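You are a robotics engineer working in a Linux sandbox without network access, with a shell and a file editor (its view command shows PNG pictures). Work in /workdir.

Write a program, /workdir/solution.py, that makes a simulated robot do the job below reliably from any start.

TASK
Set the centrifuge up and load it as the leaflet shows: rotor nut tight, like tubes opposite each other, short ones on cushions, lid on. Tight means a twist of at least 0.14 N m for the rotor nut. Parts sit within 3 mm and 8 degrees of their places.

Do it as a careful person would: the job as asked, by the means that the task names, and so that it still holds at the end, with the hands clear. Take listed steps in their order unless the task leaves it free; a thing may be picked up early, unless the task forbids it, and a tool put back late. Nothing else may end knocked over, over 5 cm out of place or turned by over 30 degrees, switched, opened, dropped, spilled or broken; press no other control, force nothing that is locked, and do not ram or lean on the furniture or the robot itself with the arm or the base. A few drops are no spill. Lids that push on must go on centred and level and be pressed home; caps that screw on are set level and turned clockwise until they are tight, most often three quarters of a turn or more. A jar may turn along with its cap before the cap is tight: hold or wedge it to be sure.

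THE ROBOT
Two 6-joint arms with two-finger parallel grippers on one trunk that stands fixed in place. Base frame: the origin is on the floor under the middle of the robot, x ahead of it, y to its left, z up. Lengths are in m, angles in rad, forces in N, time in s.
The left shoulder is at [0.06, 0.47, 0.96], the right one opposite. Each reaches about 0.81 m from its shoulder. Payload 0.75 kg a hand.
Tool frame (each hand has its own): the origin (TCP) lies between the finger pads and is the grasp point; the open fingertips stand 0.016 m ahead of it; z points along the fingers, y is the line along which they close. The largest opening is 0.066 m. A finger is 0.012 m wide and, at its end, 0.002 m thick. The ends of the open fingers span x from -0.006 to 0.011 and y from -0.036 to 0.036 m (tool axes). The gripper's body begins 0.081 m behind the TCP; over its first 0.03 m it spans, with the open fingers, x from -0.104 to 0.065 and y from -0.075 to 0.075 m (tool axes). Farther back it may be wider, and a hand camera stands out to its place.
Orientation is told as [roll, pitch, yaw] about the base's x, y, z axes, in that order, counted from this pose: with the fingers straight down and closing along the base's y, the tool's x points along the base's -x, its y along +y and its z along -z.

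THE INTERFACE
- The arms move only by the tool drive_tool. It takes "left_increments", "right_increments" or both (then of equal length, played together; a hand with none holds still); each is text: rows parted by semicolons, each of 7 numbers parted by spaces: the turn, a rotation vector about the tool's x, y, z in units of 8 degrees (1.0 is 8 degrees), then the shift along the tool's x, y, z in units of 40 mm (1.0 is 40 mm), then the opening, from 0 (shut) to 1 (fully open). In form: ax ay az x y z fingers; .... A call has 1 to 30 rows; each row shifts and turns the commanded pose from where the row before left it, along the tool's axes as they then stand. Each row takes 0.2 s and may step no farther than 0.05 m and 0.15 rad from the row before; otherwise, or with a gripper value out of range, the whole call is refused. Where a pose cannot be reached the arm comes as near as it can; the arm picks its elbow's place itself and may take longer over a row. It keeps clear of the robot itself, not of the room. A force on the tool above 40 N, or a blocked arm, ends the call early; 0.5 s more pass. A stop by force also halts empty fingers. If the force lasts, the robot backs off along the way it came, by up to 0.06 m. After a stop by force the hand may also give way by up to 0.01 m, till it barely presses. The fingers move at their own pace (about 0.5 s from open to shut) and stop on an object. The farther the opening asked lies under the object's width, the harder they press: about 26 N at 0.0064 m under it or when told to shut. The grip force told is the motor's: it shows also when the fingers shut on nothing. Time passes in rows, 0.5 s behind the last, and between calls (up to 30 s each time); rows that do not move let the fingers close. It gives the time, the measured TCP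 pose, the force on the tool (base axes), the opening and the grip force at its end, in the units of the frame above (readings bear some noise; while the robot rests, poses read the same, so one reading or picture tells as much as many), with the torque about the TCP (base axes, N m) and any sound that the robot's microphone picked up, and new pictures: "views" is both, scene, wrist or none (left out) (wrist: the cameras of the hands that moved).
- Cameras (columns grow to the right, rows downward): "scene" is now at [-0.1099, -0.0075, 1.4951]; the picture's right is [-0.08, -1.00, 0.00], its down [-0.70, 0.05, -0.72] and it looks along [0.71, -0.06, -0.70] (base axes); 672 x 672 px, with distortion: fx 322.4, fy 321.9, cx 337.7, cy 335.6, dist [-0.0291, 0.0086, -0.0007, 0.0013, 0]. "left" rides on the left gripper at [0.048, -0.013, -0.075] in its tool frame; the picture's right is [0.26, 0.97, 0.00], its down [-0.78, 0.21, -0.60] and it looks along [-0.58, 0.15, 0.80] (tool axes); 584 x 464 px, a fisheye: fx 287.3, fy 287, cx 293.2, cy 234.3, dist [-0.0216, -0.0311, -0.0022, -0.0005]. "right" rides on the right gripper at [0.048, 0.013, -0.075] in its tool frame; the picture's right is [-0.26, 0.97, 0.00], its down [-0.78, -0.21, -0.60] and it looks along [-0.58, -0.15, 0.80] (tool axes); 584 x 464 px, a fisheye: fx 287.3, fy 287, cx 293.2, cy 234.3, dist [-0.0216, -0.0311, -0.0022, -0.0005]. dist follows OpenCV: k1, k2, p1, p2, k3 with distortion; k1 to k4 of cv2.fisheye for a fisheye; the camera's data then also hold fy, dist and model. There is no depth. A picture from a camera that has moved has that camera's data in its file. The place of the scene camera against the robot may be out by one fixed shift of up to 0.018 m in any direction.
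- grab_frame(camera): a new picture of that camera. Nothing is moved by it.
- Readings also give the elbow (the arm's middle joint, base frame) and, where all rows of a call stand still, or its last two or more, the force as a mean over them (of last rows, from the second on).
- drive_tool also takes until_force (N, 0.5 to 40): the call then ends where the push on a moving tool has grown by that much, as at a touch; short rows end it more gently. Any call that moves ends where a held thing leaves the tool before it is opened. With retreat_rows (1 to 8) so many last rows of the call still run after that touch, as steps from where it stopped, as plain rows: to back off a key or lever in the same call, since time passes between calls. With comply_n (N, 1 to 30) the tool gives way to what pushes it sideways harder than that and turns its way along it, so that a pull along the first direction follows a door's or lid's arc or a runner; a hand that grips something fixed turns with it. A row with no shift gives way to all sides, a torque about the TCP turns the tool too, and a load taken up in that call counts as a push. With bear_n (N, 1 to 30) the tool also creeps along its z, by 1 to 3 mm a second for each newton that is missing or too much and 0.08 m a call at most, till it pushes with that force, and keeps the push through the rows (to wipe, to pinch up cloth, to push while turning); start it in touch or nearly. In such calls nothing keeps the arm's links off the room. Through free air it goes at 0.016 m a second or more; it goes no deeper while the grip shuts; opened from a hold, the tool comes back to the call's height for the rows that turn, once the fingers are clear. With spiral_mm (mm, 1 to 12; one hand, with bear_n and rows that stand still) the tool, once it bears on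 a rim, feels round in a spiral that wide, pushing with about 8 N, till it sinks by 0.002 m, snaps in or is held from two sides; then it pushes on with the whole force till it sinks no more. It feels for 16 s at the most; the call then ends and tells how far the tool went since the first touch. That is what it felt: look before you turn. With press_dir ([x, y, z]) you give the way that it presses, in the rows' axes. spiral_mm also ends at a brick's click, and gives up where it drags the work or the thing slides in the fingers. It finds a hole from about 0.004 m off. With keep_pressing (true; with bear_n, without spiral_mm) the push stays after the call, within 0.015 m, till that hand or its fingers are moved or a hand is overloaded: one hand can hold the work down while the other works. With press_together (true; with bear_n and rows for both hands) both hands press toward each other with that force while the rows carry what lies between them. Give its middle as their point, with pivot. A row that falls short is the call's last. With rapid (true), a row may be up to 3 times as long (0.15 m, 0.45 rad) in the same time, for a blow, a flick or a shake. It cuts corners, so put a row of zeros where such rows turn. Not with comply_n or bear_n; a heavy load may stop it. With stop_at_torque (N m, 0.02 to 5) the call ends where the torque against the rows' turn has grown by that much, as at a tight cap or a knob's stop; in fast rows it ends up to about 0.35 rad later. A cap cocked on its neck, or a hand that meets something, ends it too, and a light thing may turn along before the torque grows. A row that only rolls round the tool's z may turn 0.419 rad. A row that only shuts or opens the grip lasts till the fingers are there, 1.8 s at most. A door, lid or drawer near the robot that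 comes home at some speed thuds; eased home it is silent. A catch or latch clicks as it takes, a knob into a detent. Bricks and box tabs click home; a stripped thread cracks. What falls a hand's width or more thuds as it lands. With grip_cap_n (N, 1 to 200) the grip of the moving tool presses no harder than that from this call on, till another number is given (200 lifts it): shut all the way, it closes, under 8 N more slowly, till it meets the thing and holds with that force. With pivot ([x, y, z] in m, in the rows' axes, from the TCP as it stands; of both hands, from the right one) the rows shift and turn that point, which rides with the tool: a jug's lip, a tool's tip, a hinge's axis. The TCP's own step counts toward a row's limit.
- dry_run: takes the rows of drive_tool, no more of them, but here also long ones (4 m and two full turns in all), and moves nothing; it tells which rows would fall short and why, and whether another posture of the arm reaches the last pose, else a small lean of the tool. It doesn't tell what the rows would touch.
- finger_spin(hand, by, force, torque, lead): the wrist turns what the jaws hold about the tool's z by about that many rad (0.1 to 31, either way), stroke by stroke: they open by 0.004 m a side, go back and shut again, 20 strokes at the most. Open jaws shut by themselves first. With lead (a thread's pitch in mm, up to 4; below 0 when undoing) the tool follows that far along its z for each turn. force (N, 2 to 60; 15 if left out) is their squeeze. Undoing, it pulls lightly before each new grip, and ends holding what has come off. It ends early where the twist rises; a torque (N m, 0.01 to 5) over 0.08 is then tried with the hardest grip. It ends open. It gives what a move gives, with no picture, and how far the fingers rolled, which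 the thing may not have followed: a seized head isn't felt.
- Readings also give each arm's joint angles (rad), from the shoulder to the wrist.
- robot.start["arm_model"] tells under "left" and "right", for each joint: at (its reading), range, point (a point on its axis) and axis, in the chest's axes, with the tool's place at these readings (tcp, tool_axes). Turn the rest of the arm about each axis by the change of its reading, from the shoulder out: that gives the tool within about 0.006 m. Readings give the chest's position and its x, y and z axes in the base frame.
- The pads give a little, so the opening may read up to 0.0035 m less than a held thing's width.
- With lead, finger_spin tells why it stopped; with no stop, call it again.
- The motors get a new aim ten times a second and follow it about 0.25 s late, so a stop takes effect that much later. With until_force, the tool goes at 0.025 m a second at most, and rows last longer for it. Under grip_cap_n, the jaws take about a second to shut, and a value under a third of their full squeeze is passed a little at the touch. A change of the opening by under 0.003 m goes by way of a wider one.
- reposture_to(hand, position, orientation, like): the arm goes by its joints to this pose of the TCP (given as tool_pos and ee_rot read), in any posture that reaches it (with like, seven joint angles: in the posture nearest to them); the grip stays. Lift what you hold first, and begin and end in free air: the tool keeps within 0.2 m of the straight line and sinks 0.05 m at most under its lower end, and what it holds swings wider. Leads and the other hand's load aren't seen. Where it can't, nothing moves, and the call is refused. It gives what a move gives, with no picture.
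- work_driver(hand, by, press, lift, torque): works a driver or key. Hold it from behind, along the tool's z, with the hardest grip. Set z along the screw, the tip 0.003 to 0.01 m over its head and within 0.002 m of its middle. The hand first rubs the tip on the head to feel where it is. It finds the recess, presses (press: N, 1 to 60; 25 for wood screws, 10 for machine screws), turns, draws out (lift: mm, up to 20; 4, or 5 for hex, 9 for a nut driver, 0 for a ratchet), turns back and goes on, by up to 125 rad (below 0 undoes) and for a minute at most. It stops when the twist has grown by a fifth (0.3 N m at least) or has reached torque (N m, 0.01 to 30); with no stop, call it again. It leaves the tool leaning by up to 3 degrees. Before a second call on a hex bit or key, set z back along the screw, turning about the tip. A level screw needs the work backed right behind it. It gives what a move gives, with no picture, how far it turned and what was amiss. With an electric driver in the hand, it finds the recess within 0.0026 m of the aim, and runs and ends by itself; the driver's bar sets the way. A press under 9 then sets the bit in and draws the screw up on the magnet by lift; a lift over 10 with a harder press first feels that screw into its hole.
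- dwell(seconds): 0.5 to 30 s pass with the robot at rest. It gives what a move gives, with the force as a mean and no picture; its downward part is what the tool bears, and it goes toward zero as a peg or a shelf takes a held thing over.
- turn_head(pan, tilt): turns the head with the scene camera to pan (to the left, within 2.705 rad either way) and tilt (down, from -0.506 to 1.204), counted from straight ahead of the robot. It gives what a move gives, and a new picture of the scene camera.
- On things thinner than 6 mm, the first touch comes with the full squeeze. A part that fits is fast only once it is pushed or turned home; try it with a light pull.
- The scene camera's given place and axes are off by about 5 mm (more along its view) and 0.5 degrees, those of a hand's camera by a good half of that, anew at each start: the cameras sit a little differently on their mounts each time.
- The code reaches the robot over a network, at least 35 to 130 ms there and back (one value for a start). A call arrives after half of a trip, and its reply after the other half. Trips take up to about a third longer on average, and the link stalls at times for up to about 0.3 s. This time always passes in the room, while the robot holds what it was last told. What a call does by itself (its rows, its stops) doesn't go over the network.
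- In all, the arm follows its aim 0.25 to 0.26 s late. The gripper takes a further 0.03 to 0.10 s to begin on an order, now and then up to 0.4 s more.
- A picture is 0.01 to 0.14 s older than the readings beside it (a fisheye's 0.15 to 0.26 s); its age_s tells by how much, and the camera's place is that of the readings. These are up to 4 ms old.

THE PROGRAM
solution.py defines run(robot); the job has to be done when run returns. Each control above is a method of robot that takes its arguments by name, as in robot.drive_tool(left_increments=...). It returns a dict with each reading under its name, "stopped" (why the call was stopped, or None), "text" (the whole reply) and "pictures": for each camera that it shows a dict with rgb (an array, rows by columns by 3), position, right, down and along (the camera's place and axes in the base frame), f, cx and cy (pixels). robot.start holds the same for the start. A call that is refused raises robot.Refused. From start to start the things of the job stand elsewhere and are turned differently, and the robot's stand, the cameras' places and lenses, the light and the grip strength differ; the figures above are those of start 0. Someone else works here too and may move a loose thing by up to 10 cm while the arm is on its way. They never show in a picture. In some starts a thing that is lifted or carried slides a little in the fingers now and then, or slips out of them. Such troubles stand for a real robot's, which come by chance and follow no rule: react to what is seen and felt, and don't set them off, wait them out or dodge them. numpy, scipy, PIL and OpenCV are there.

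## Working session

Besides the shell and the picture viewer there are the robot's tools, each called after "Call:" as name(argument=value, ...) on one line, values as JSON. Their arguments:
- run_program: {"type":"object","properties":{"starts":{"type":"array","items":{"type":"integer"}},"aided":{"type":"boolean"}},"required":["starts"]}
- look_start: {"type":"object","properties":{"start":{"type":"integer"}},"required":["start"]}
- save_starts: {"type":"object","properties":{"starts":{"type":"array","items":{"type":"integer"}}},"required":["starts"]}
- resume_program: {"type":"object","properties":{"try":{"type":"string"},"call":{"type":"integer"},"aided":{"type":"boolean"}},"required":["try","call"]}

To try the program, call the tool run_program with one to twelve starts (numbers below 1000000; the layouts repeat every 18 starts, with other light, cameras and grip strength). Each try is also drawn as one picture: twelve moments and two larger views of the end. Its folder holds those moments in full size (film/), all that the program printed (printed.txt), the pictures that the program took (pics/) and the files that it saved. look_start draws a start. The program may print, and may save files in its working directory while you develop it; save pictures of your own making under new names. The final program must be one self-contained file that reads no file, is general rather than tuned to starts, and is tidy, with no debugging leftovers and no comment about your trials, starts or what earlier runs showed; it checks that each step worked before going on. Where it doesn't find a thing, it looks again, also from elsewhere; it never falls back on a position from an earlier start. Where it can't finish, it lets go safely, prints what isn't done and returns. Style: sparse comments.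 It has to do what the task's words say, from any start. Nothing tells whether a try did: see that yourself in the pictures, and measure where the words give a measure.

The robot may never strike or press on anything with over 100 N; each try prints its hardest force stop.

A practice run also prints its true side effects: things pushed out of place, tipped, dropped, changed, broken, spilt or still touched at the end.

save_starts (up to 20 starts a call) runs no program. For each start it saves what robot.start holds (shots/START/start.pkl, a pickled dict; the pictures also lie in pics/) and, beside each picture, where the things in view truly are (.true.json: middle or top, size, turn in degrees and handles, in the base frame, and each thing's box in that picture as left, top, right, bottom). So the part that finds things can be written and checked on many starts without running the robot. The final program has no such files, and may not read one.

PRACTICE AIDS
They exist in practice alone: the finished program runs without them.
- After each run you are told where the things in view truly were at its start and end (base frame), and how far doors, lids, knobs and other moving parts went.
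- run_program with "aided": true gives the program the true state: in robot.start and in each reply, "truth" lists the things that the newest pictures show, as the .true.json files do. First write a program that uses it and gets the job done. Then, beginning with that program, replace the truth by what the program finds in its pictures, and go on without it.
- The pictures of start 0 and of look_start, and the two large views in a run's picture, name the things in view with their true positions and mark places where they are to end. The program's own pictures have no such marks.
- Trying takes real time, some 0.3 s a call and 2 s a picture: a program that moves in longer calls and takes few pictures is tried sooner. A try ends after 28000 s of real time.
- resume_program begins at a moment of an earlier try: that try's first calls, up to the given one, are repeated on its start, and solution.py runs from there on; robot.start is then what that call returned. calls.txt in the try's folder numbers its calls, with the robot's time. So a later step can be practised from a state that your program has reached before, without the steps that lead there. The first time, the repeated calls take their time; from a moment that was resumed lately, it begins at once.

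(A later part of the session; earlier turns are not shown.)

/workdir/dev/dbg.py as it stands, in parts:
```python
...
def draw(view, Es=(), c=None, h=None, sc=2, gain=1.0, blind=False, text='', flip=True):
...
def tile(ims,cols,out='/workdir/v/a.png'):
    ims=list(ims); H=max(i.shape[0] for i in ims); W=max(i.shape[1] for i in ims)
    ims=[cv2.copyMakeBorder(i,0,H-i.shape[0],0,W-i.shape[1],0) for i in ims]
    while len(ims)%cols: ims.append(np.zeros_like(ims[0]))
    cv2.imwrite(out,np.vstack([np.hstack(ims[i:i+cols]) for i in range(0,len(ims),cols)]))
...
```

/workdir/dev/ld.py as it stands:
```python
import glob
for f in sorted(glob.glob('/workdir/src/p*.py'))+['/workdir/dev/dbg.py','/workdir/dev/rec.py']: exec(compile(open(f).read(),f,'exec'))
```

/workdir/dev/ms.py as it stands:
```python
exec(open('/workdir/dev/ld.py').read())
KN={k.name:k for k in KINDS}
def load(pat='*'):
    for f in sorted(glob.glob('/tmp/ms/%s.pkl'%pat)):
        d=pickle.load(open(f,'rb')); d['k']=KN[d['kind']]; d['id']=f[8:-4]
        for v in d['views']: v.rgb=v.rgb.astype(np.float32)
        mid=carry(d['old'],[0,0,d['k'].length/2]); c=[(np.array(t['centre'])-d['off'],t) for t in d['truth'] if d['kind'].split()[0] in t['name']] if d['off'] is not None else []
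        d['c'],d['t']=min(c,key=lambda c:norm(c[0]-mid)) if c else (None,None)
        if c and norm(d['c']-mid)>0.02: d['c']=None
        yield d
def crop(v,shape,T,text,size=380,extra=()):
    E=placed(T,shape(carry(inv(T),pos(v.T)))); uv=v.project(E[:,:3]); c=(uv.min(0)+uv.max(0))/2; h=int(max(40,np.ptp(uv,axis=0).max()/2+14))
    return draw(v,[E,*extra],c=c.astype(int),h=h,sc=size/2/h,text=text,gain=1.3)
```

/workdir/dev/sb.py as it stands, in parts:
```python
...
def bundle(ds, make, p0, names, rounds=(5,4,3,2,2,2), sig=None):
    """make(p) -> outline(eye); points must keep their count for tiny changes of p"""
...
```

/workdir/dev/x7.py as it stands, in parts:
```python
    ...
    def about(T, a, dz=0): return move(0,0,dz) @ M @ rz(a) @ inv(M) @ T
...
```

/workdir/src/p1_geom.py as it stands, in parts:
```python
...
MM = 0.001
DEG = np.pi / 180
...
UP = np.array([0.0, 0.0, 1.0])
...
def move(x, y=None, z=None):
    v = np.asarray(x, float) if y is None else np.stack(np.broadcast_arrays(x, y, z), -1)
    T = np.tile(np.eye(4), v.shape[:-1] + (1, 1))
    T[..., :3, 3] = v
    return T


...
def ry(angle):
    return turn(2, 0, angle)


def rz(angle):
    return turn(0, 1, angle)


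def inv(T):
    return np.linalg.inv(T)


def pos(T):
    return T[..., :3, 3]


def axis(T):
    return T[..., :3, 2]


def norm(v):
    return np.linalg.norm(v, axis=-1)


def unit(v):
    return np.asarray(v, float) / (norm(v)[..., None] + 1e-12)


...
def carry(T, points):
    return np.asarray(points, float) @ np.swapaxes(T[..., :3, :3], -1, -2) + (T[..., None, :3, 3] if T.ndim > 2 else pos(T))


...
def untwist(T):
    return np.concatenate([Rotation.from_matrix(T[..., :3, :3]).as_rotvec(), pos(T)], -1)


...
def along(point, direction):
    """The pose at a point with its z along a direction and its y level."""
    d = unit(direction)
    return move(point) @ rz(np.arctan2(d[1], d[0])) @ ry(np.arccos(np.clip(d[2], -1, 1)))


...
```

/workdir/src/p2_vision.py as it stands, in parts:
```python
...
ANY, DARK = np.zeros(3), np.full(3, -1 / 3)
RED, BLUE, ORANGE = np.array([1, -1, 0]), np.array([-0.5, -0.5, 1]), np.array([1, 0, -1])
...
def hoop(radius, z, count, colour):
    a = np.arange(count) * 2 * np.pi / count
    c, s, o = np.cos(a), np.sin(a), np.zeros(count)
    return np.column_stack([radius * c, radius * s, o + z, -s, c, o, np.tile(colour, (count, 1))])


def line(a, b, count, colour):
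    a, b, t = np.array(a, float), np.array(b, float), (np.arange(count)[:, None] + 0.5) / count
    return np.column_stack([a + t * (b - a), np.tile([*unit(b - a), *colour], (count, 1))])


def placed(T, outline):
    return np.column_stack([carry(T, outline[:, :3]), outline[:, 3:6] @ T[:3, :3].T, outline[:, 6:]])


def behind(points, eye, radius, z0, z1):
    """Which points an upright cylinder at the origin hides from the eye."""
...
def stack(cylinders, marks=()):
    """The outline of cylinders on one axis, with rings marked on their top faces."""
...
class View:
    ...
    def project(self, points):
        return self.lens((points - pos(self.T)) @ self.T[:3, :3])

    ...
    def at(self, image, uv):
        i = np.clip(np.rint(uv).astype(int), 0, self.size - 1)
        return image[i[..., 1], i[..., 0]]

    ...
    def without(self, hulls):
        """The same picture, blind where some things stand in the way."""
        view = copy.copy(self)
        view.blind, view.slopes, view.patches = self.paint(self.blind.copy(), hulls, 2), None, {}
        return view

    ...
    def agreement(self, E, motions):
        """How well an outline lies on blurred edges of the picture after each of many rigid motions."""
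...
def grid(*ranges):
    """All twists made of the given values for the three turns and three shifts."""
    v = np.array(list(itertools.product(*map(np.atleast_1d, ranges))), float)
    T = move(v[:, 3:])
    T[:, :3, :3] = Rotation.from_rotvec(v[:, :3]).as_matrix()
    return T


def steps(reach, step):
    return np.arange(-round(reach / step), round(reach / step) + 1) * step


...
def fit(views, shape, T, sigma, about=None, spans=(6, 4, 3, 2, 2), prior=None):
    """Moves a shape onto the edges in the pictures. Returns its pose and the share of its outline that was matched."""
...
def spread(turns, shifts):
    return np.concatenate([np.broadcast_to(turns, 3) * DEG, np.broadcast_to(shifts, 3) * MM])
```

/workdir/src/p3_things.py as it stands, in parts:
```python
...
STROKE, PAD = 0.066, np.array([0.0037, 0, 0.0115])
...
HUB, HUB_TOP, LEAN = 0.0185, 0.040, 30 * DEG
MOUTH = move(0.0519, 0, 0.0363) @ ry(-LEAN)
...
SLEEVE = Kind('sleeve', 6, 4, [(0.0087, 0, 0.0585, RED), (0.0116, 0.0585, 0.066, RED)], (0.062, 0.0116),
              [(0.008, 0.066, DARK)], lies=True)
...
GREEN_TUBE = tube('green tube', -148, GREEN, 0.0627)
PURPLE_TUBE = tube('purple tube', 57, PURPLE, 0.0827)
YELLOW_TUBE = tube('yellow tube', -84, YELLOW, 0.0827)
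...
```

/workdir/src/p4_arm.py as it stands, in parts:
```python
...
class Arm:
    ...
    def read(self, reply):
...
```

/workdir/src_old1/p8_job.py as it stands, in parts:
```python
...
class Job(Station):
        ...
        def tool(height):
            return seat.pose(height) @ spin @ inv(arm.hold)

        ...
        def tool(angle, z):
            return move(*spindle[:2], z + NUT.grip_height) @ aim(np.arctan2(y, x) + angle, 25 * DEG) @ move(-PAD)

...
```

```bash
cd /workdir; cat > /tmp/c.py <<'E'
__name__='x'; exec(open('/workdir/dev/sb.py').read())
def make(p):
    M=move(p[1],0,p[2])@ry(-LEAN)
    def side(point): return point * [1, 0, 1] - [0, point[0] * np.tan(30 * DEG), 0], point + [0, point[0] * np.tan(30 * DEG), 0]
    def outline(eye):
        crest, skirt = carry(M, [[p[3], 0, 0], [p[3], 0, -p[4]]]); found=[hoop(p[5], p[6], 36, ANY)]
        for k in range(6):
            facet = rz(k * 60 * DEG); local = carry(inv(facet), eye); x, _, z = carry(inv(MOUTH), local); pieces=[np.zeros((0,9))]
            if x > 0.0196: pieces.append(line(*side(skirt), 14, BLUE))
            elif z > 0.01: pieces.append(line(*side(crest), 14, BLUE))
            if z > 0.35 * norm(local - pos(MOUTH)) and k not in FULL:
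                hole = placed(M, hoop(p[0], 0, 36, ANY)); pieces.append(hole[~behind(hole, local, HUB + MM, 0.02, HUB_TOP+0.017)])
            found.append(placed(facet, np.vstack(pieces)))
        return np.vstack(found)
    return outline
FULL=[]
for pat,top in (('20*',500),('24*',510),('25*',560)):
    ds=[]
    for d in load(pat):
        if d['k'] is SLEEVE and d['n']<top and not d['stop']:
            R=d['seat']@inv(MOUTH@move(0,0,-0.0585))
            for v in d['views']:
                if v.own:
                    ds.append(dict(views=[v.without([carry(d['prior'],h) for h in SLEEVE.hulls])],prior=R,tool=R@move(0,0,0.03),id=d['id']))
    p=bundle(ds,make,[0.0102,0.0519,0.0363,0.0196,0.014,HUB,HUB_TOP],'rh mr mz crest skirt hub top'.split(),(3,2,2,2))
    for d in ds[::2]: print(d['id'],(d['x']/np.repeat([DEG,MM],3)).round(1),'%.2f'%d['m'])
E
python3 /tmp/c.py
```

```text
3 rh 10.18 mr 51.88 mz 36.32 crest 19.60 skirt 14.33 hub 18.51 top 39.99 m 0.72
2 rh 10.16 mr 51.84 mz 36.35 crest 19.58 skirt 14.41 hub 18.51 top 39.97 m 0.74
2 rh 10.15 mr 51.83 mz 36.35 crest 19.59 skirt 14.45 hub 18.52 top 39.98 m 0.74
2 rh 10.14 mr 51.82 mz 36.35 crest 19.58 skirt 14.57 hub 18.54 top 39.98 m 0.75
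sd [0.09 0.45 0.67 0.17 0.36 0.16 0.66]
20_0385 [ 0.  -0.   0.1 -0.  -0.   0. ] 0.84
20_0418 [-0.1 -0.2 -0.2 -0.3 -0.   0.2] 0.77
20_0431 [-0.1 -0.1  0.  -0.1  0.1  0.1] 0.75
3 rh 10.19 mr 51.86 mz 36.37 crest 19.60 skirt 14.13 hub 18.52 top 39.90 m 0.69
2 rh 10.19 mr 51.81 mz 36.43 crest 19.59 skirt 14.27 hub 18.52 top 39.84 m 0.71
2 rh 10.18 mr 51.78 mz 36.47 crest 19.59 skirt 14.34 hub 18.52 top 39.80 m 0.70
2 rh 10.18 mr 51.77 mz 36.49 crest 19.59 skirt 14.36 hub 18.52 top 39.77 m 0.71
sd [0.08 0.39 0.66 0.15 0.25 0.14 0.64]
24_0291 [ 0.   0.  -0.  -0.1 -0.   0.1] 0.87
24_0324 [-0.  -0.5 -0.  -0.   0.  -0.1] 0.73
24_0337 [ 0.1  0.1  0.2  0.  -0.1  0. ] 0.75
24_0379 [ 0.5 -0.1  0.3  0.1 -0.1 -0.2] 0.67
24_0504 [-0.1 -0.   0.  -0.   0.1  0. ] 0.63
3 rh 10.20 mr 51.91 mz 36.33 crest 19.57 skirt 14.37 hub 18.51 top 40.01 m 0.75
2 rh 10.20 mr 51.90 mz 36.35 crest 19.55 skirt 14.52 hub 18.50 top 39.99 m 0.77
2 rh 10.20 mr 51.89 mz 36.37 crest 19.54 skirt 14.57 hub 18.49 top 39.97 m 0.77
2 rh 10.20 mr 51.89 mz 36.38 crest 19.53 skirt 14.59 hub 18.49 top 39.96 m 0.77
sd [0.07 0.36 0.66 0.14 0.19 0.13 0.65]
25_0310 [ 0.1 -0.   0.  -0.  -0.  -0.1] 0.89
25_0341 [ 0.1 -0.2 -0.1 -0.  -0.1 -0. ] 0.79
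25_0354 [ 0.   0.1 -0.   0.  -0.1  0. ] 0.77
25_0436 [ 0.4  0.6 -0.1  0.2 -0.1  0.2] 0.74
25_0550 [ 0.  -0.3 -0.2 -0.2 -0.   0.1] 0.72
```

```bash
cd /workdir; cat > /tmp/b.py <<'E'
exec(open('/workdir/dev/ms.py').read())
ims=[]
for i in ['24_0793','25_1206','25_2061','24_1182']:
    d=next(load(i)); v=[v for v in d['views'] if v.own][0]; T=d['prior']
    c=v.project(carry(T,[0,0,0.004])); ims.append(draw(v,[],c=c.astype(int),h=32,sc=5.5,text=i,gain=1.5))
for i in ['25_1348','25_1477','20_1072','24_1150']:
    d=next(load(i)); v=[v for v in d['views'] if v.own][0]
    E=placed(d['prior'],d['k'].outline(carry(inv(d['prior']),pos(v.T)))); uv=v.project(E[:,:3]); c=(uv.min(0)+uv.max(0))/2; h=int(np.ptp(uv,axis=0).max()/2+16)
    ims.append(draw(v,[E],c=c.astype(int),h=h,sc=260/h,text=i,gain=1.3)[:,84:-84]); print(d['t'])
H=[np.hstack(ims[:4]),np.hstack([i[:519,:352] for i in ims[4:]])]; cv2.imwrite('v/a.png',np.vstack([h[:,:1400] for h in H]))
E
python3 /tmp/b.py
```

```text
{'name': 'purple-capped tube', 'centre': [0.434, 0.001, 0.887], 'size': [0.016, 0.016, 0.083], 'yaw': 3.0, 'tilt': 30, 'foot_top_z': [0.845, 0.928]}
{'name': 'yellow-capped tube', 'centre': [0.415, -0.01, 0.891], 'size': [0.016, 0.016, 0.083], 'yaw': -133.0, 'tilt': 38, 'foot_top_z': [0.851, 0.93]}
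{'name': 'purple-capped tube', 'centre': [0.439, 0.047, 0.887], 'size': [0.016, 0.016, 0.083], 'yaw': -49.0, 'tilt': 35, 'foot_top_z': [0.847, 0.926]}
{'name': 'yellow-capped tube', 'centre': [0.433, 0.057, 0.89], 'size': [0.016, 0.016, 0.083], 'yaw': -110.0, 'tilt': 26, 'foot_top_z': [0.848, 0.932]}
```

View /workdir/v/a.png

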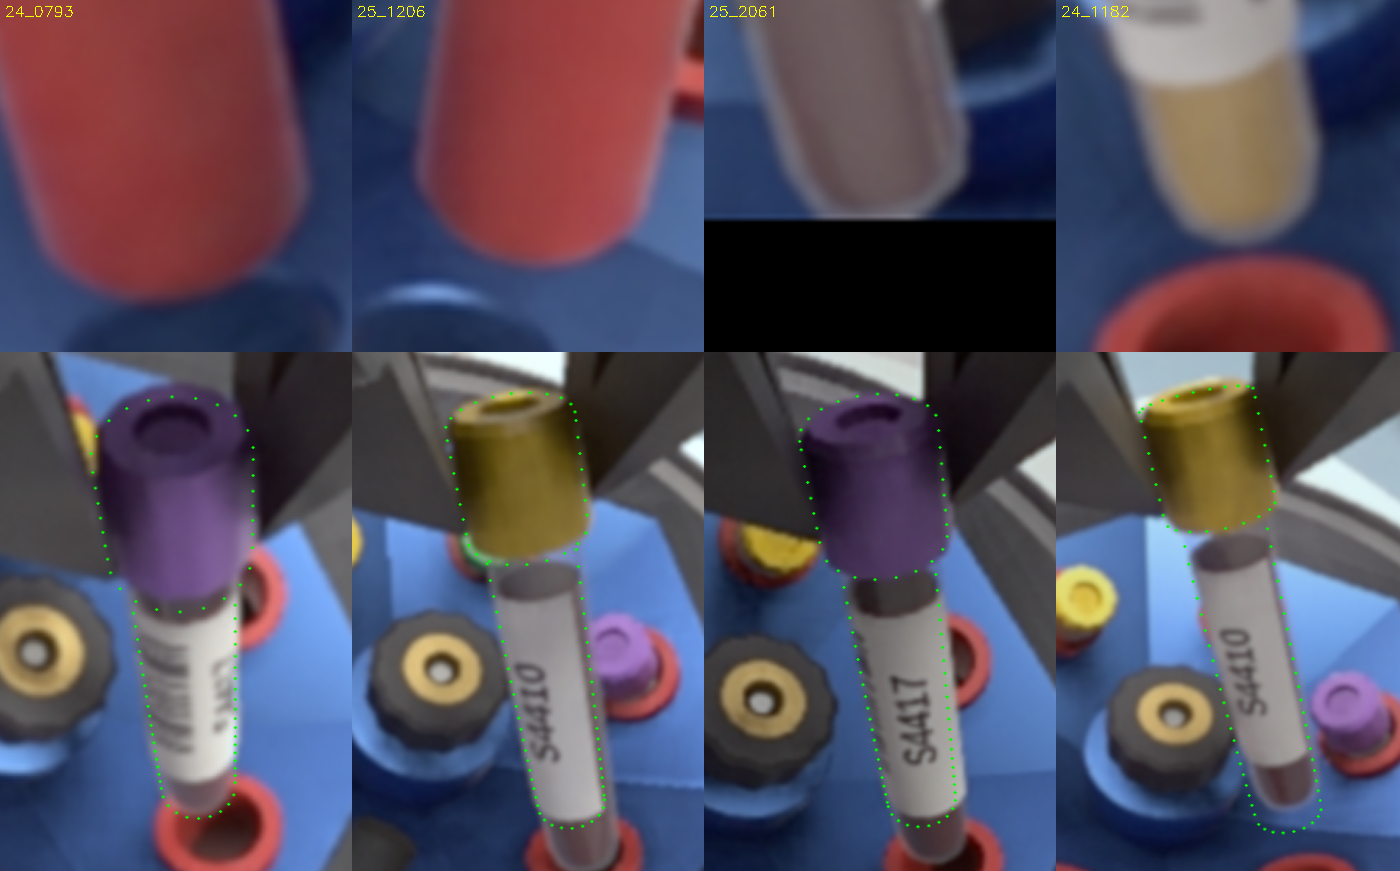

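```bash
cd /workdir; cat > /tmp/d.py <<'E'
import json,glob
for s in sorted(glob.glob('shots/*'),key=lambda s:int(s[6:]))[:18]:
    t=json.load(open(s+'/pics/000_scene.true.json'))['things']
    print(s[6:],[(x['name'][:1],x.get('tilt',0),x['foot_top_z'][0]) for x in t if 'capped' in x['name']], [x.get('tilt',0) for x in t if 'sleeve' in x['name']])
E
python3 /tmp/d.py; cat > /tmp/b.py <<'E'
exec(open('/workdir/dev/ms.py').read())
ims=[]
for d in load():
    if 'tube' in d['kind'] and d['nth']==1:
        v=[v for v in d['views'] if v.own][0]
        E=placed(d['prior'],d['k'].outline(carry(inv(d['prior']),pos(v.T)))); uv=v.project(E[:,:3]); c=(uv.min(0)+uv.max(0))/2; h=int(np.ptp(uv,axis=0).max()/2+22)
        ims.append(draw(v,[],c=c.astype(int),h=h,sc=150/h,gain=1.3)[:299,80:220].copy()); cv2.putText(ims[-1],d['id'],(2,12),0,0.4,(0,255,255),1)
print(len(ims)); tile(ims[:30],10)
E
python3 /tmp/b.py
```

```text
0 [('y', 0, 0.744), ('p', 0, 0.744), ('s', 0, 0.74), ('y', 0, 0.744), ('p', 0, 0.744)] [0, 0, 0, 0, 0, 0]
1 [('y', 0, 0.744), ('p', 0, 0.744), ('s', 0, 0.74), ('y', 0, 0.744), ('p', 0, 0.744)] [0, 0, 0, 0, 0, 0]
2 [('y', 0, 0.744), ('p', 0, 0.744), ('s', 0, 0.74), ('y', 0, 0.744), ('p', 0, 0.744)] [0, 0, 0, 0, 0, 0]
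3 [('y', 0, 0.744), ('p', 0, 0.744), ('s', 0, 0.74), ('y', 0, 0.744), ('p', 0, 0.744)] [0, 0, 0, 0, 0, 0]
4 [('y', 0, 0.744), ('p', 0, 0.744), ('s', 0, 0.74), ('y', 0, 0.744), ('p', 0, 0.744)] [0, 0, 0, 0, 0, 0]
5 [('y', 0, 0.744), ('p', 0, 0.744), ('s', 0, 0.74), ('y', 0, 0.744), ('p', 0, 0.744)] [0, 0, 0, 0, 0, 0]
6 [('y', 0, 0.744), ('p', 0, 0.744), ('s', 0, 0.74), ('y', 0, 0.744), ('p', 0, 0.744)] [0, 0, 0, 0, 0, 0]
7 [('y', 0, 0.744), ('p', 0, 0.744), ('s', 0, 0.74), ('y', 0, 0.744), ('p', 0, 0.744)] [0, 0, 0, 0, 0, 0]
8 [('y', 0, 0.744), ('p', 0, 0.744), ('s', 0, 0.74), ('y', 0, 0.744), ('p', 0, 0.744), ('s', 0, 0.74)] [0, 0, 0, 0, 0, 0]
9 [('y', 0, 0.744), ('p', 0, 0.744), ('s', 0, 0.74), ('y', 0, 0.744), ('p', 0, 0.744)] [0, 0, 0, 0, 0, 0]
10 [('y', 0, 0.744), ('p', 0, 0.744), ('s', 0, 0.74), ('y', 0, 0.744), ('p', 0, 0.744)] [0, 0, 0, 0, 0, 0]
11 [('y', 0, 0.744), ('p', 0, 0.744), ('s', 0, 0.74), ('y', 0, 0.744), ('p', 0, 0.744)] [0, 0, 0, 0, 0, 0]
12 [('y', 0, 0.744), ('p', 0, 0.744), ('s', 0, 0.74), ('y', 0, 0.744), ('p', 0, 0.744)] [0, 0, 0, 0, 0, 0]
13 [('y', 0, 0.744), ('p', 0, 0.744), ('s', 0, 0.74), ('y', 0, 0.744), ('p', 0, 0.744)] [0, 0, 0, 0, 0, 0]
14 [('y', 0, 0.744), ('p', 0, 0.744), ('s', 0, 0.74), ('y', 0, 0.744), ('p', 0, 0.744)] [0, 0, 0, 0, 0, 0]
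15 [('y', 0, 0.744), ('p', 0, 0.744), ('s', 0, 0.74), ('y', 0, 0.744), ('p', 0, 0.744), ('s', 0, 0.74)] [0, 0, 0, 0, 0, 0]
16 [('y', 0, 0.744), ('p', 0, 0.744), ('s', 0, 0.74), ('y', 0, 0.744), ('p', 0, 0.744), ('s', 0, 0.74)] [0, 0, 0, 0, 0, 0]
17 [('y', 0, 0.744), ('p', 0, 0.744), ('s', 0, 0.74), ('y', 0, 0.744), ('p', 0, 0.744)] [0, 0, 0, 0, 0, 0]
25
```

View /workdir/v/a.png

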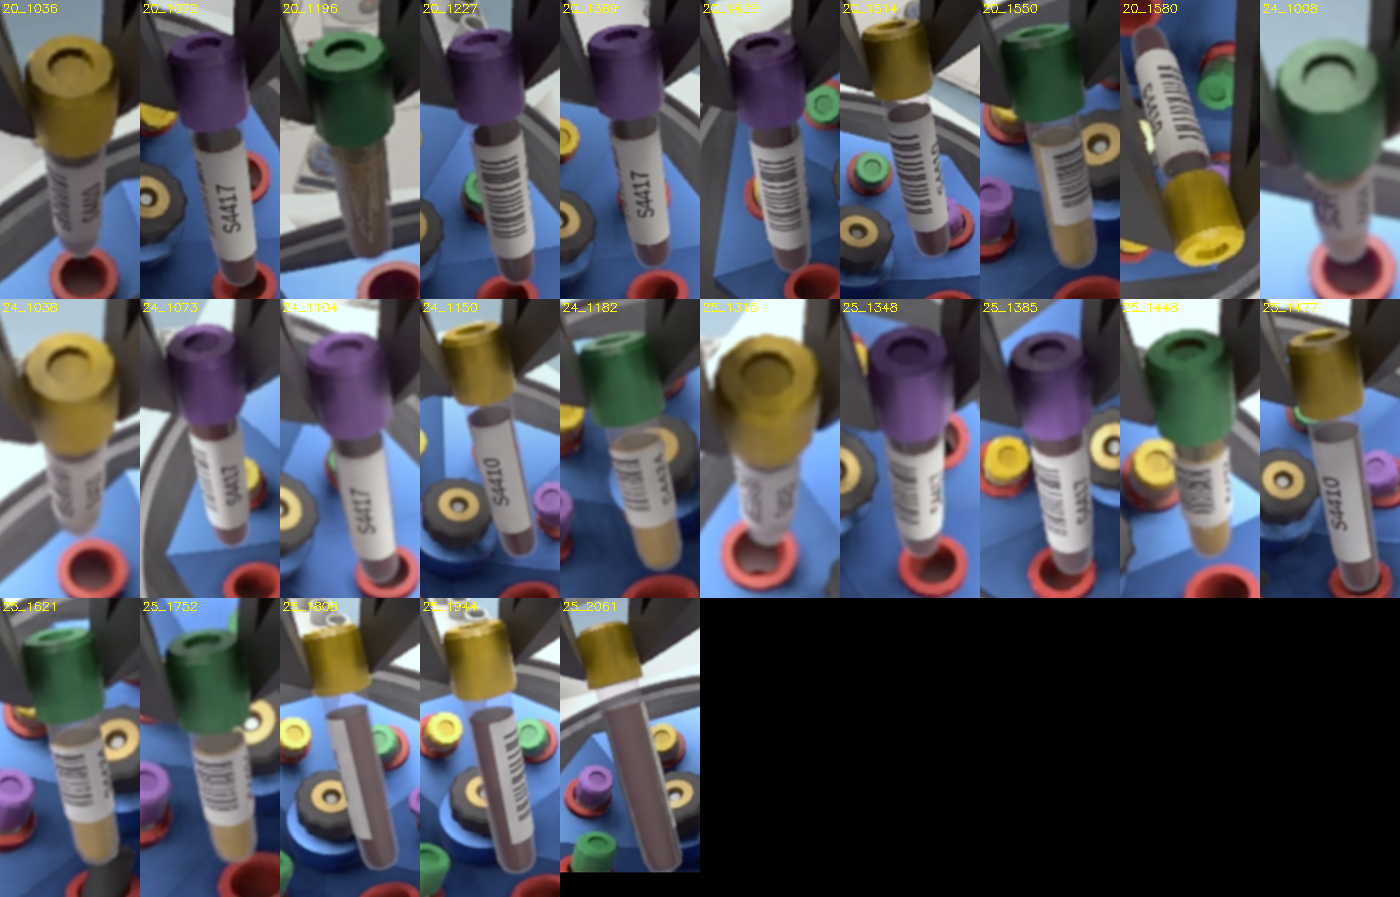

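```bash
cd /workdir; cp -r src src_old3; cat > dev/he.py <<'E'
__name__='x'; exec(open('/workdir/dev/sb.py').read())
def tube_outline(length,colour,R=0.00643,zt=0.0064,rc=0.0079,hc=0.016,top=0.0,ri=0.0041):
    glass,cap=(R,zt,length-hc,ANY),(rc,length-hc,length-top,colour)
    def outline(eye):
        E,tip=stack([glass,cap])(eye),placed(along(zt*UP,eye-zt*UP),hoop(R,0,24,ANY))
        return np.vstack([E[E[:,2]>zt+0.1*MM],tip[(tip[:,2]<zt+1e-4)&~behind(tip,eye,*cap[:3])]])
    return outline
NEW={SLEEVE:stack([(0.00917,0.0018,0.0573,RED),(0.01148,0.0573,0.066,RED)],[(0.00823,0.066,DARK)])}
for k in (GREEN_TUBE,YELLOW_TUBE,PURPLE_TUBE): NEW[k]=tube_outline(k.length,k.cylinders[1][3])
def support(view,E,motions):
    if view.slopes is None: view.agreement(E[:1],np.eye(4)[None])
    points=carry(motions,E[:,:3]); uv=view.project(points)
    t=view.project(points+1e-4*(carry(motions,E[:,3:6])-pos(motions)[:,None]))-uv; w=norm(t)/0.3; t=unit(t)
    slope=view.at(view.slopes,uv); fall=slope[...,0,:]*t[...,1:]-slope[...,1,:]*t[...,:1]
    fall=np.where(E[:,6:].any(1),(fall*E[:,6:]).sum(-1),abs(fall).mean(-1))
    return ((0.1*np.tanh(fall/0.1)-0.02)*w).sum(1)
def seek(views,shape,T,twists,about,sigma):
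    motions=about@twists@inv(about); Es=[v.outline(shape,T) for v in views]
    score=np.concatenate([sum(support(v,E,motions[i:i+1000]) for v,E in zip(views,Es)) for i in range(0,len(motions),1000)])
    score=score-0.05*((untwist(twists)/sigma)**2).sum(1)
    return motions[score.argmax()]@T
def held(views,k,T,tool):
    shape=NEW.get(k,k.outline); about=tool@move(PAD); T0=T
    def top(eye): E=shape(eye); return E[E[:,2]>k.grip_height-0.011]
    T=seek(views,top,T,grid(0,0,0,steps(0.008,0.0005),steps(0.001,0.0005),steps(0.01,0.001)),about,spread(1,[2.5,1,2.5]))
    about2=move(carry(T,[0,0,k.grip_height])-pos(about))@about
    T=seek(views,shape,T,grid(steps(0.05,0.0125),steps(0.35,0.01),steps(0.05,0.025),0,0,0),about2,spread([2,5,2],1))
    return fit(views,shape,T,spread([2,5,2],[2,1,2]),about,(3,2,2,2),T0)
if len(sys.argv)>1:
    ims=[]
    for d in load():
        k=d['k']
        if d['nth']==1 and sys.argv[1] in d['kind']:
            own=[v for v in d['views'] if v.own]; t0=time.time(); T1,m1=held(own,k,d['prior'],d['tool']); t0=time.time()-t0
            T2,m2=held(d['views'],k,d['prior'],d['tool']); S=inv(d['seat']); f=lambda T:pos(S@T)/MM
            z=axis(inv(d['tool'])@T2); tl=lambda T:np.degrees(np.arccos(axis(T)[2]))-(d['t']['tilt'] if d['t'] else 0)
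            print(d['id'],len(d['views']),'%3.0f'%np.degrees(np.arctan2(-z[0],-z[2])),'m %.2f %.2f'%(m1,m2),'own-two',(f(T1)-f(T2)).round(1),'old-two',(f(d['old'])-f(T2)).round(1),'tilt err %.1f %.1f'%(tl(T1),tl(T2)),'c',((d['c']-carry(T2,[0,0,k.length/2]))/MM).round(1) if d['c'] is not None else '')
            v=own[0]; E=v.outline(NEW.get(k,k.outline),T1); uv=v.project(E[:,:3]); c=(uv.min(0)+uv.max(0))/2; h=int(np.ptp(uv,axis=0).max()/2+22)
            ims.append(draw(v,[E],c=c.astype(int),h=h,sc=150/h,gain=1.3)[:299,80:220].copy()); cv2.putText(ims[-1],d['id'],(2,12),0,0.4,(0,255,255),1)
    tile(ims[:30],10); print(t0)
E
python3 dev/he.py sleeve
```

```text
20_0385 2  -6 m 0.91 0.82 own-two [-0.1  0.  -0.1] old-two [-0.8  0.2  0.9] tilt err 0.6 0.7 c [ 0.3  0.2 -1.1]
20_0418 2  -2 m 0.84 0.87 own-two [0.  0.1 0.5] old-two [-0.6 -0.2  1.3] tilt err 0.1 -0.2 c [ 0.  -0.1  0.1]
20_0497 2   9 m 0.91 0.93 own-two [ 0.3 -0.2  0.5] old-two [0.4 0.5 1.2] tilt err -0.7 -0.6 c [ 0.9 -0.1 -1.6]
20_0626 1   5 m 0.94 0.94 own-two [0. 0. 0.] old-two [3.2 1.9 1.8] tilt err 0.2 0.2 c [ 1.  -0.3 -2.1]
20_0743 2  11 m 0.87 0.69 own-two [-2.2  1.  -0.9] old-two [ 1.3 -0.2  0.9] tilt err 0.3 1.6 c [ 0.1  0.9 -3.1]
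20_0866 2  21 m 0.82 0.88 own-two [-0.2 -0.2  0.3] old-two [-0.2  0.6 -0.2] tilt err -0.1 0.4 c [-0.4 -0.4 -0.9]
20_0935 2  26 m 0.91 0.81 own-two [-0.6  0.1 -0.1] old-two [-0.6 -0.7 -0.1] tilt err -0.3 0.2 c [ 0.9 -0.3 -1.5]
24_0291 2  -3 m 0.93 0.76 own-two [ 0.1 -0.1 -0.6] old-two [0.1 0.3 0. ] tilt err -0.4 -0.2 c [ 1.9  0.1 -1.2]
24_0324 2  -4 m 0.85 0.76 own-two [-0.2 -0.3  1.1] old-two [-0.4  0.5  1.3] tilt err 0.6 0.3 c [ 0.6  0.9 -0. ]
24_0372 1  -5 m 0.80 0.80 own-two [0. 0. 0.] old-two [-1.9  0.6  1.5] tilt err 0.7 0.7 c [-0.3  1.2 -1.4]
24_0504 1   5 m 0.91 0.91 own-two [0. 0. 0.] old-two [-2.7  0.5  1.5] tilt err 0.7 0.7 c [ 2.1 -2.3 -1.2]
24_0536 1  15 m 0.89 0.89 own-two [0. 0. 0.] old-two [2.7 2.1 1.5] tilt err -0.3 -0.3 c [ 3.7  0.1 -1.1]
24_0579 2  26 m 0.86 0.84 own-two [-0.2  0.1 -0.1] old-two [-0.3  0.7  0.6] tilt err -0.7 -0.7 c [-0.8 -0.2 -2. ]
24_0640 1  52 m 0.64 0.64 own-two [0. 0. 0.] old-two [9.1 1.3 3.1] tilt err -6.9 -6.9 c [ 1.2  2.  -0.3]
24_0793 2  63 m 0.76 0.82 own-two [0.5 0.  0.1] old-two [-1.2  1.  -0. ] tilt err 0.5 0.5 c [ 1.2 -0.5 -1.4]
25_0310 2  -0 m 0.93 0.91 own-two [-0.1 -0.   0.1] old-two [-0.1  0.4  1.1] tilt err 0.4 0.4 c [ 0.6  0.1 -0.7]
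25_0341 2   1 m 0.86 0.83 own-two [0.6 0.7 0.1] old-two [-0.3  0.3  0.7] tilt err 0.2 -0.4 c [ 0.7  0.3 -0.9]
25_0423 1  11 m 0.92 0.92 own-two [0. 0. 0.] old-two [3.9 3.2 2.1] tilt err -0.1 -0.1 c [ 0.7 -0.  -1.1]
25_0550 1  10 m 0.91 0.91 own-two [0. 0. 0.] old-two [1.7 1.7 2.8] tilt err 0.2 0.2 c [ 1.6 -1.6 -0.3]
25_0674 1  10 m 0.95 0.95 own-two [0. 0. 0.] old-two [3.5 3.2 2.9] tilt err 0.2 0.2 c [ 1.1 -1.1 -0.6]
25_0788 1  15 m 0.87 0.87 own-two [0. 0. 0.] old-two [0.7 1.  4.1] tilt err 0.6 0.6 c [ 1.2 -0.1 -0. ]
25_0921 1  10 m 0.88 0.88 own-two [0. 0. 0.] old-two [0.5 0.8 2. ] tilt err 0.1 0.1 c [-0.2  0.3 -0.7]
25_0951 2  19 m 0.89 0.86 own-two [ 0.1 -0.1  0.1] old-two [0.2 0.5 0.7] tilt err 0.1 0.1 c [ 0.   0.2 -0.5]
25_1036 2  26 m 0.84 0.67 own-two [-0.  -0.1 -0.1] old-two [2.3 2.3 1.2] tilt err 0.2 0.1 c [-1.8  0.1 -0.2]
25_1158 2  26 m 0.78 0.77 own-two [-0.4 -0.6 -0.5] old-two [-0.7  0.2  0.5] tilt err 0.7 0.7 c [ 0.7  0.3 -0. ]
25_1206 2  47 m 0.74 0.74 own-two [-0.6  0.3 -0.8] old-two [-0.3 -0.9 -0.2] tilt err 1.1 0.4 c [ 0.3  0.3 -1.4]
0.17356252670288086
```

View /workdir/v/a.png

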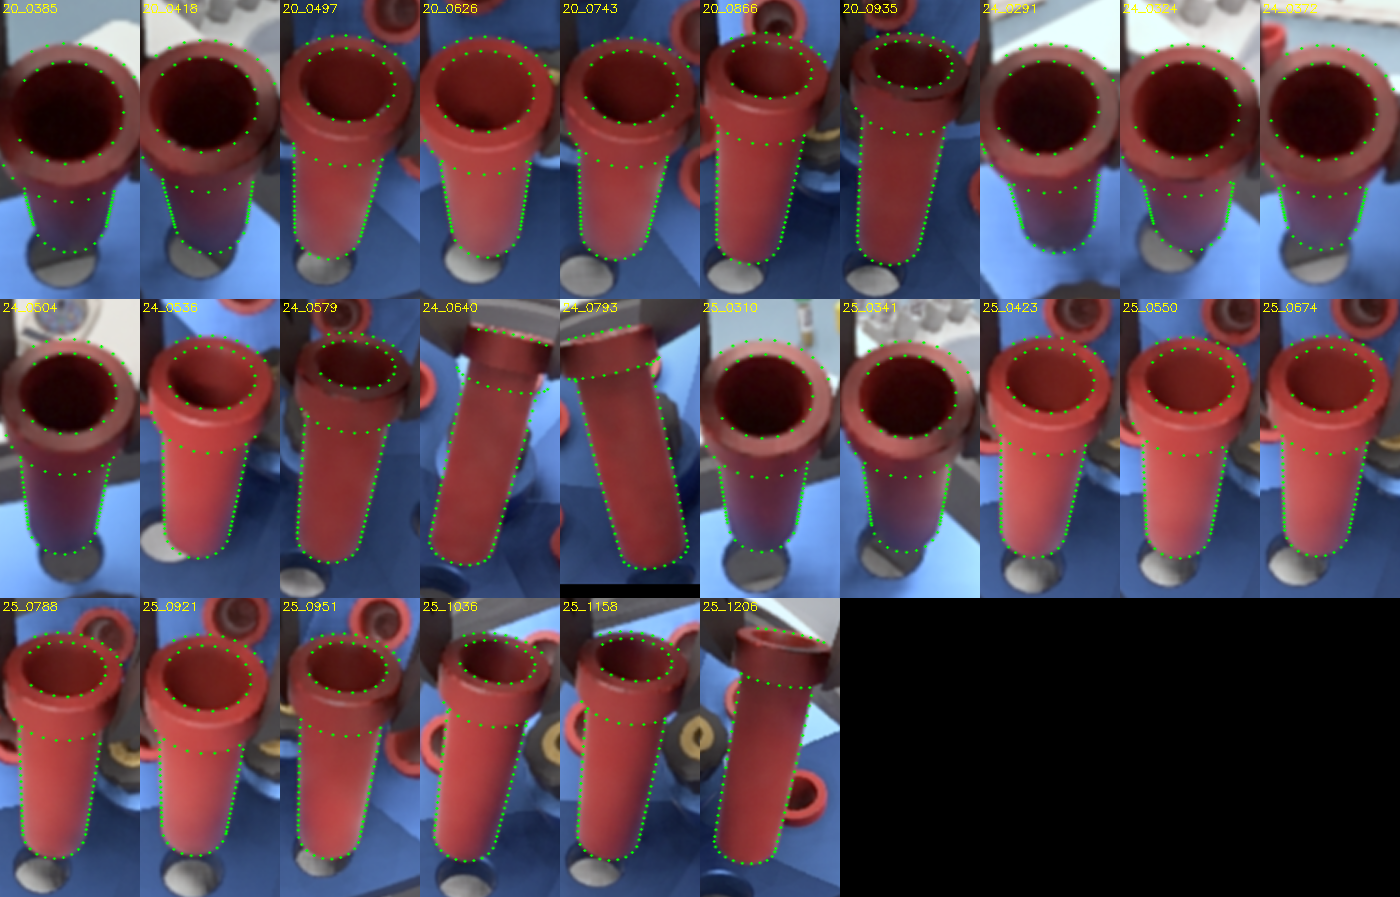

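```bash
cd /workdir; python3 - <<'E'
s=open('dev/he.py').read()
a=s.index('def held('); b=s.index('if len(sys.argv)>1')
s=s[:a]+'''def held(views,k,T,tool):
    shape=NEW.get(k,k.outline); about=tool@move(PAD); T0=T; sigma=spread([2,5,2],[2,1,2])
    for twists in (grid(0,steps(0.3,0.025),0,steps(0.007,0.001),0,steps(0.009,0.0015)),
                   grid(steps(0.05,0.0125),0,steps(0.05,0.0125),0,steps(0.001,0.0005),0),
                   grid(0,steps(0.15,0.0125),0,steps(0.003,0.0005),0,steps(0.004,0.001))):
        T=seek(views,shape,T,twists,about,sigma)
    return fit(views,shape,T,sigma,about,(3,2,2,2),T0)
'''+s[b:]
open('dev/he.py','w').write(s)
E
python3 dev/he.py sleeve | cut -c1-140 | awk '{print}' | sed 's/old-two.*tilt/tilt/' ; python3 dev/he.py tube
```

```text
20_0385 2  -5 m 0.89 0.83 own-two [ 0.1 -0.   0.2] tilt err 0.7 0.5 c [ 0.1  0.3 -0.9]
20_0418 2  -2 m 0.81 0.87 own-two [0.  0.1 0.7] tilt err 0.1 -0.2 c [ 0.  -0.2  0.1]
20_0497 2   9 m 0.91 0.92 own-two [ 0.3 -0.2  0.5] tilt err -0.7 -0.6 c [ 0.9 -0.1 -1.6]
20_0626 1   5 m 0.96 0.96 own-two [0. 0. 0.] tilt err 0.2 0.2 c [ 1.  -0.3 -2.2]
20_0743 2  11 m 0.88 0.70 own-two [-2.3  1.1 -0.9] tilt err 0.3 1.6 c [ 0.2  0.9 -3.1]
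20_0866 2  21 m 0.82 0.84 own-two [-0.2 -0.2  0.3] tilt err -0.1 0.3 c [-0.4 -0.4 -0.9]
20_0935 2  26 m 0.91 0.82 own-two [-0.6  0.1 -0.1] tilt err -0.3 0.2 c [ 0.9 -0.3 -1.4]
24_0291 2  -3 m 0.93 0.75 own-two [ 0.2 -0.1 -0.7] tilt err -0.3 -0.2 c [ 1.9  0.1 -1.2]
24_0324 2  -4 m 0.84 0.79 own-two [-0.2 -0.3  1.1] tilt err 0.6 0.3 c [ 0.6  0.9 -0. ]
24_0372 1  -5 m 0.82 0.82 own-two [0. 0. 0.] tilt err 0.5 0.5 c [-0.3  1.2 -1.4]
24_0504 1   5 m 0.93 0.93 own-two [0. 0. 0.] tilt err 0.7 0.7 c [ 2.  -2.4 -1.1]
24_0536 1  15 m 0.88 0.88 own-two [0. 0. 0.] tilt err -0.3 -0.3 c [ 3.7  0.1 -1.2]
24_0579 2  26 m 0.85 0.85 own-two [-0.1 -0.   0. ] tilt err -0.7 -0.7 c [-0.8 -0.2 -2. ]
24_0640 1  60 m 0.77 0.77 own-two [0. 0. 0.] tilt err 1.5 1.5 c [-0.   1.3 -2.1]
24_0793 2  63 m 0.77 0.77 own-two [0.5 0.  0.1] tilt err 0.4 0.4 c [ 1.2 -0.5 -1.4]
25_0310 2  -0 m 0.91 0.91 own-two [-0.  -0.  -0.1] tilt err 0.4 0.4 c [ 0.6  0.  -0.8]
25_0341 2   1 m 0.85 0.83 own-two [0.7 0.8 0.2] tilt err 0.3 -0.4 c [ 0.7  0.4 -0.8]
25_0423 1  11 m 0.91 0.91 own-two [0. 0. 0.] tilt err -0.1 -0.1 c [ 0.7 -0.  -1.1]
25_0550 1  10 m 0.91 0.91 own-two [0. 0. 0.] tilt err 0.1 0.1 c [ 1.7 -1.7 -0.5]
25_0674 1  10 m 0.95 0.95 own-two [0. 0. 0.] tilt err 0.1 0.1 c [ 1.1 -1.1 -0.8]
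25_0788 1  15 m 0.85 0.85 own-two [0. 0. 0.] tilt err 0.6 0.6 c [ 1.2 -0.1 -0. ]
25_0921 1  10 m 0.88 0.88 own-two [0. 0. 0.] tilt err 0.1 0.1 c [-0.2  0.3 -0.7]
25_0951 2  19 m 0.88 0.87 own-two [ 0.1 -0.   0.1] tilt err 0.1 0.1 c [ 0.   0.1 -0.5]
25_1036 2  26 m 0.84 0.66 own-two [-0.  -0.1 -0.2] tilt err 0.3 0.0 c [-1.8  0.1 -0.2]
25_1158 2  26 m 0.79 0.75 own-two [-0.4 -0.6 -0.4] tilt err 0.8 0.8 c [0.7 0.3 0. ]
25_1206 2  47 m 0.77 0.72 own-two [-0.5  0.2 -0.5] tilt err 1.0 0.2 c [ 0.4  0.2 -1.3]
0.5138733386993408
20_1036 2   9 m 0.61 0.71 own-two [ 1.2 -8.4 -1.1] old-two [-0.5  0.7  0.9] tilt err -5.8 -0.1 c [ 0.6 -0.6  0.1]
20_1072 1  36 m 0.85 0.85 own-two [0. 0. 0.] old-two [-9.  -4.9  1.6] tilt err 0.8 0.8 c [-0.3 -1.8  2.5]
20_1196 2  25 m 0.72 0.63 own-two [ 0.3 -0.1  0.3] old-two [0.6 0.4 0.5] tilt err 29.8 29.8 c 
20_1227 2  35 m 0.79 0.67 own-two [-0.1 -0.   0.1] old-two [-9.6 -5.4 -0.8] tilt err -1.1 -1.1 c [ 0.5  0.1 -0.9]
20_1389 2  33 m 0.84 0.73 own-two [-0.2 -0.1 -0.2] old-two [0.6 0.3 0.6] tilt err -1.1 -1.1 c [-0.3 -0.5 -0. ]
20_1429 2  34 m 0.83 0.72 own-two [1.3 2.4 0.5] old-two [0.4 0.1 0.7] tilt err -1.0 0.7 c [ 1.9 -0.6 -1.7]
20_1514 2  42 m 0.76 0.65 own-two [-0.   0.1 -0.2] old-two [ 0.1 -1.9  1.2] tilt err -1.2 -1.3 c [ 0.5  0.1 -0.2]
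20_1550 2  46 m 0.60 0.68 own-two [ 0.2  0.4 -0.1] old-two [-0.5  0.4  0. ] tilt err -0.9 -0.8 c [1.2 0.9 0.2]
20_1580 2 -88 m 0.94 0.83 own-two [-0.2  0.3 -0.4] old-two [-0.2  0.1 -0.6] tilt err -0.4 -0.4 c [-1.1  0.  -1.1]
24_1008 2  20 m 0.60 0.52 own-two [ 0.4  0.6 -2.9] old-two [ 1.8  9.6 -1.7] tilt err -8.8 -7.8 c [2.9 3.4 0.2]
24_1038 2   7 m 0.57 0.58 own-two [ 1.9 -2.5  0.4] old-two [ 0.3  0.3 -0.8] tilt err -2.7 -0.5 c [ 0.1 -1.3  1.1]
24_1073 2  26 m 0.81 0.79 own-two [1.2 1.7 0.4] old-two [-0.5  0.3 -0. ] tilt err -0.3 -0.0 c [ 0.4 -0.8 -1.9]
24_1104 1  23 m 0.76 0.76 own-two [0. 0. 0.] old-two [ 0.4 -0.2  0.2] tilt err -3.6 -3.6 c [ 0.3 -4.5  1.5]
24_1150 2  44 m 0.68 0.64 own-two [-1.   1.9 -0.4] old-two [-0.8  0.6  0.4] tilt err -0.0 0.4 c [ 0.5 -1.  -1.3]
24_1182 2  49 m 0.57 0.70 own-two [-2.2 -0.7  1.4] old-two [ 0.5 -0.3  0. ] tilt err -2.2 -1.4 c [0.2 0.8 0.3]
25_1315 2   0 m 0.61 0.57 own-two [-1.6 -3.  -2.6] old-two [1.1 0.4 0.9] tilt err -1.5 0.5 c [ 1.5 -1.  -0.1]
25_1348 1  15 m 0.88 0.88 own-two [0. 0. 0.] old-two [ 0.4 -0.8  2.6] tilt err -0.0 -0.0 c [1.1 1.2 0.6]
25_1385 2  24 m 0.90 0.92 own-two [-1.8 -0.3  1.4] old-two [-0.7  0.4  0.2] tilt err 0.0 -0.3 c [1.2 0.4 1.3]
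25_1448 2  29 m 0.64 0.65 own-two [ 3.7 -0.3 -0.2] old-two [ 3.9  0.7 -0.1] tilt err 32.1 32.9 c 
25_1477 1  34 m 0.71 0.71 own-two [0. 0. 0.] old-two [-0.7  1.3 -2.3] tilt err -8.8 -8.8 c [-4.4 -3.4  4.5]
25_1621 2  45 m 0.67 0.80 own-two [ 0.2  0.4 -0.5] old-two [-0.4  0.   0. ] tilt err -0.4 -0.9 c [ 0.9  0.2 -0.2]
25_1752 2  34 m 0.78 0.81 own-two [ 0.7  0.6 -0.3] old-two [ 0.  -0.3 -0. ] tilt err -1.9 -1.5 c [ 0.9 -0.5 -0.4]
25_1808 2  56 m 0.77 0.77 own-two [ 0.  -0.1  0.3] old-two [-0.7  0.6  0.2] tilt err -0.8 -0.1 c [ 1.1 -0.3 -0.2]
25_1944 2  53 m 0.81 0.76 own-two [ 0.2 -0.3  0.4] old-two [ 1.   0.5 -0. ] tilt err -0.3 0.2 c [ 0.3 -0.6 -0.2]
25_2061 2  71 m 0.83 0.83 own-two [-1.2  0.5  0. ] old-two [-1.2 -0.1 -0.3] tilt err -4.0 -0.6 c [ 0.9  0.5 -0.6]
0.28704047203063965
```

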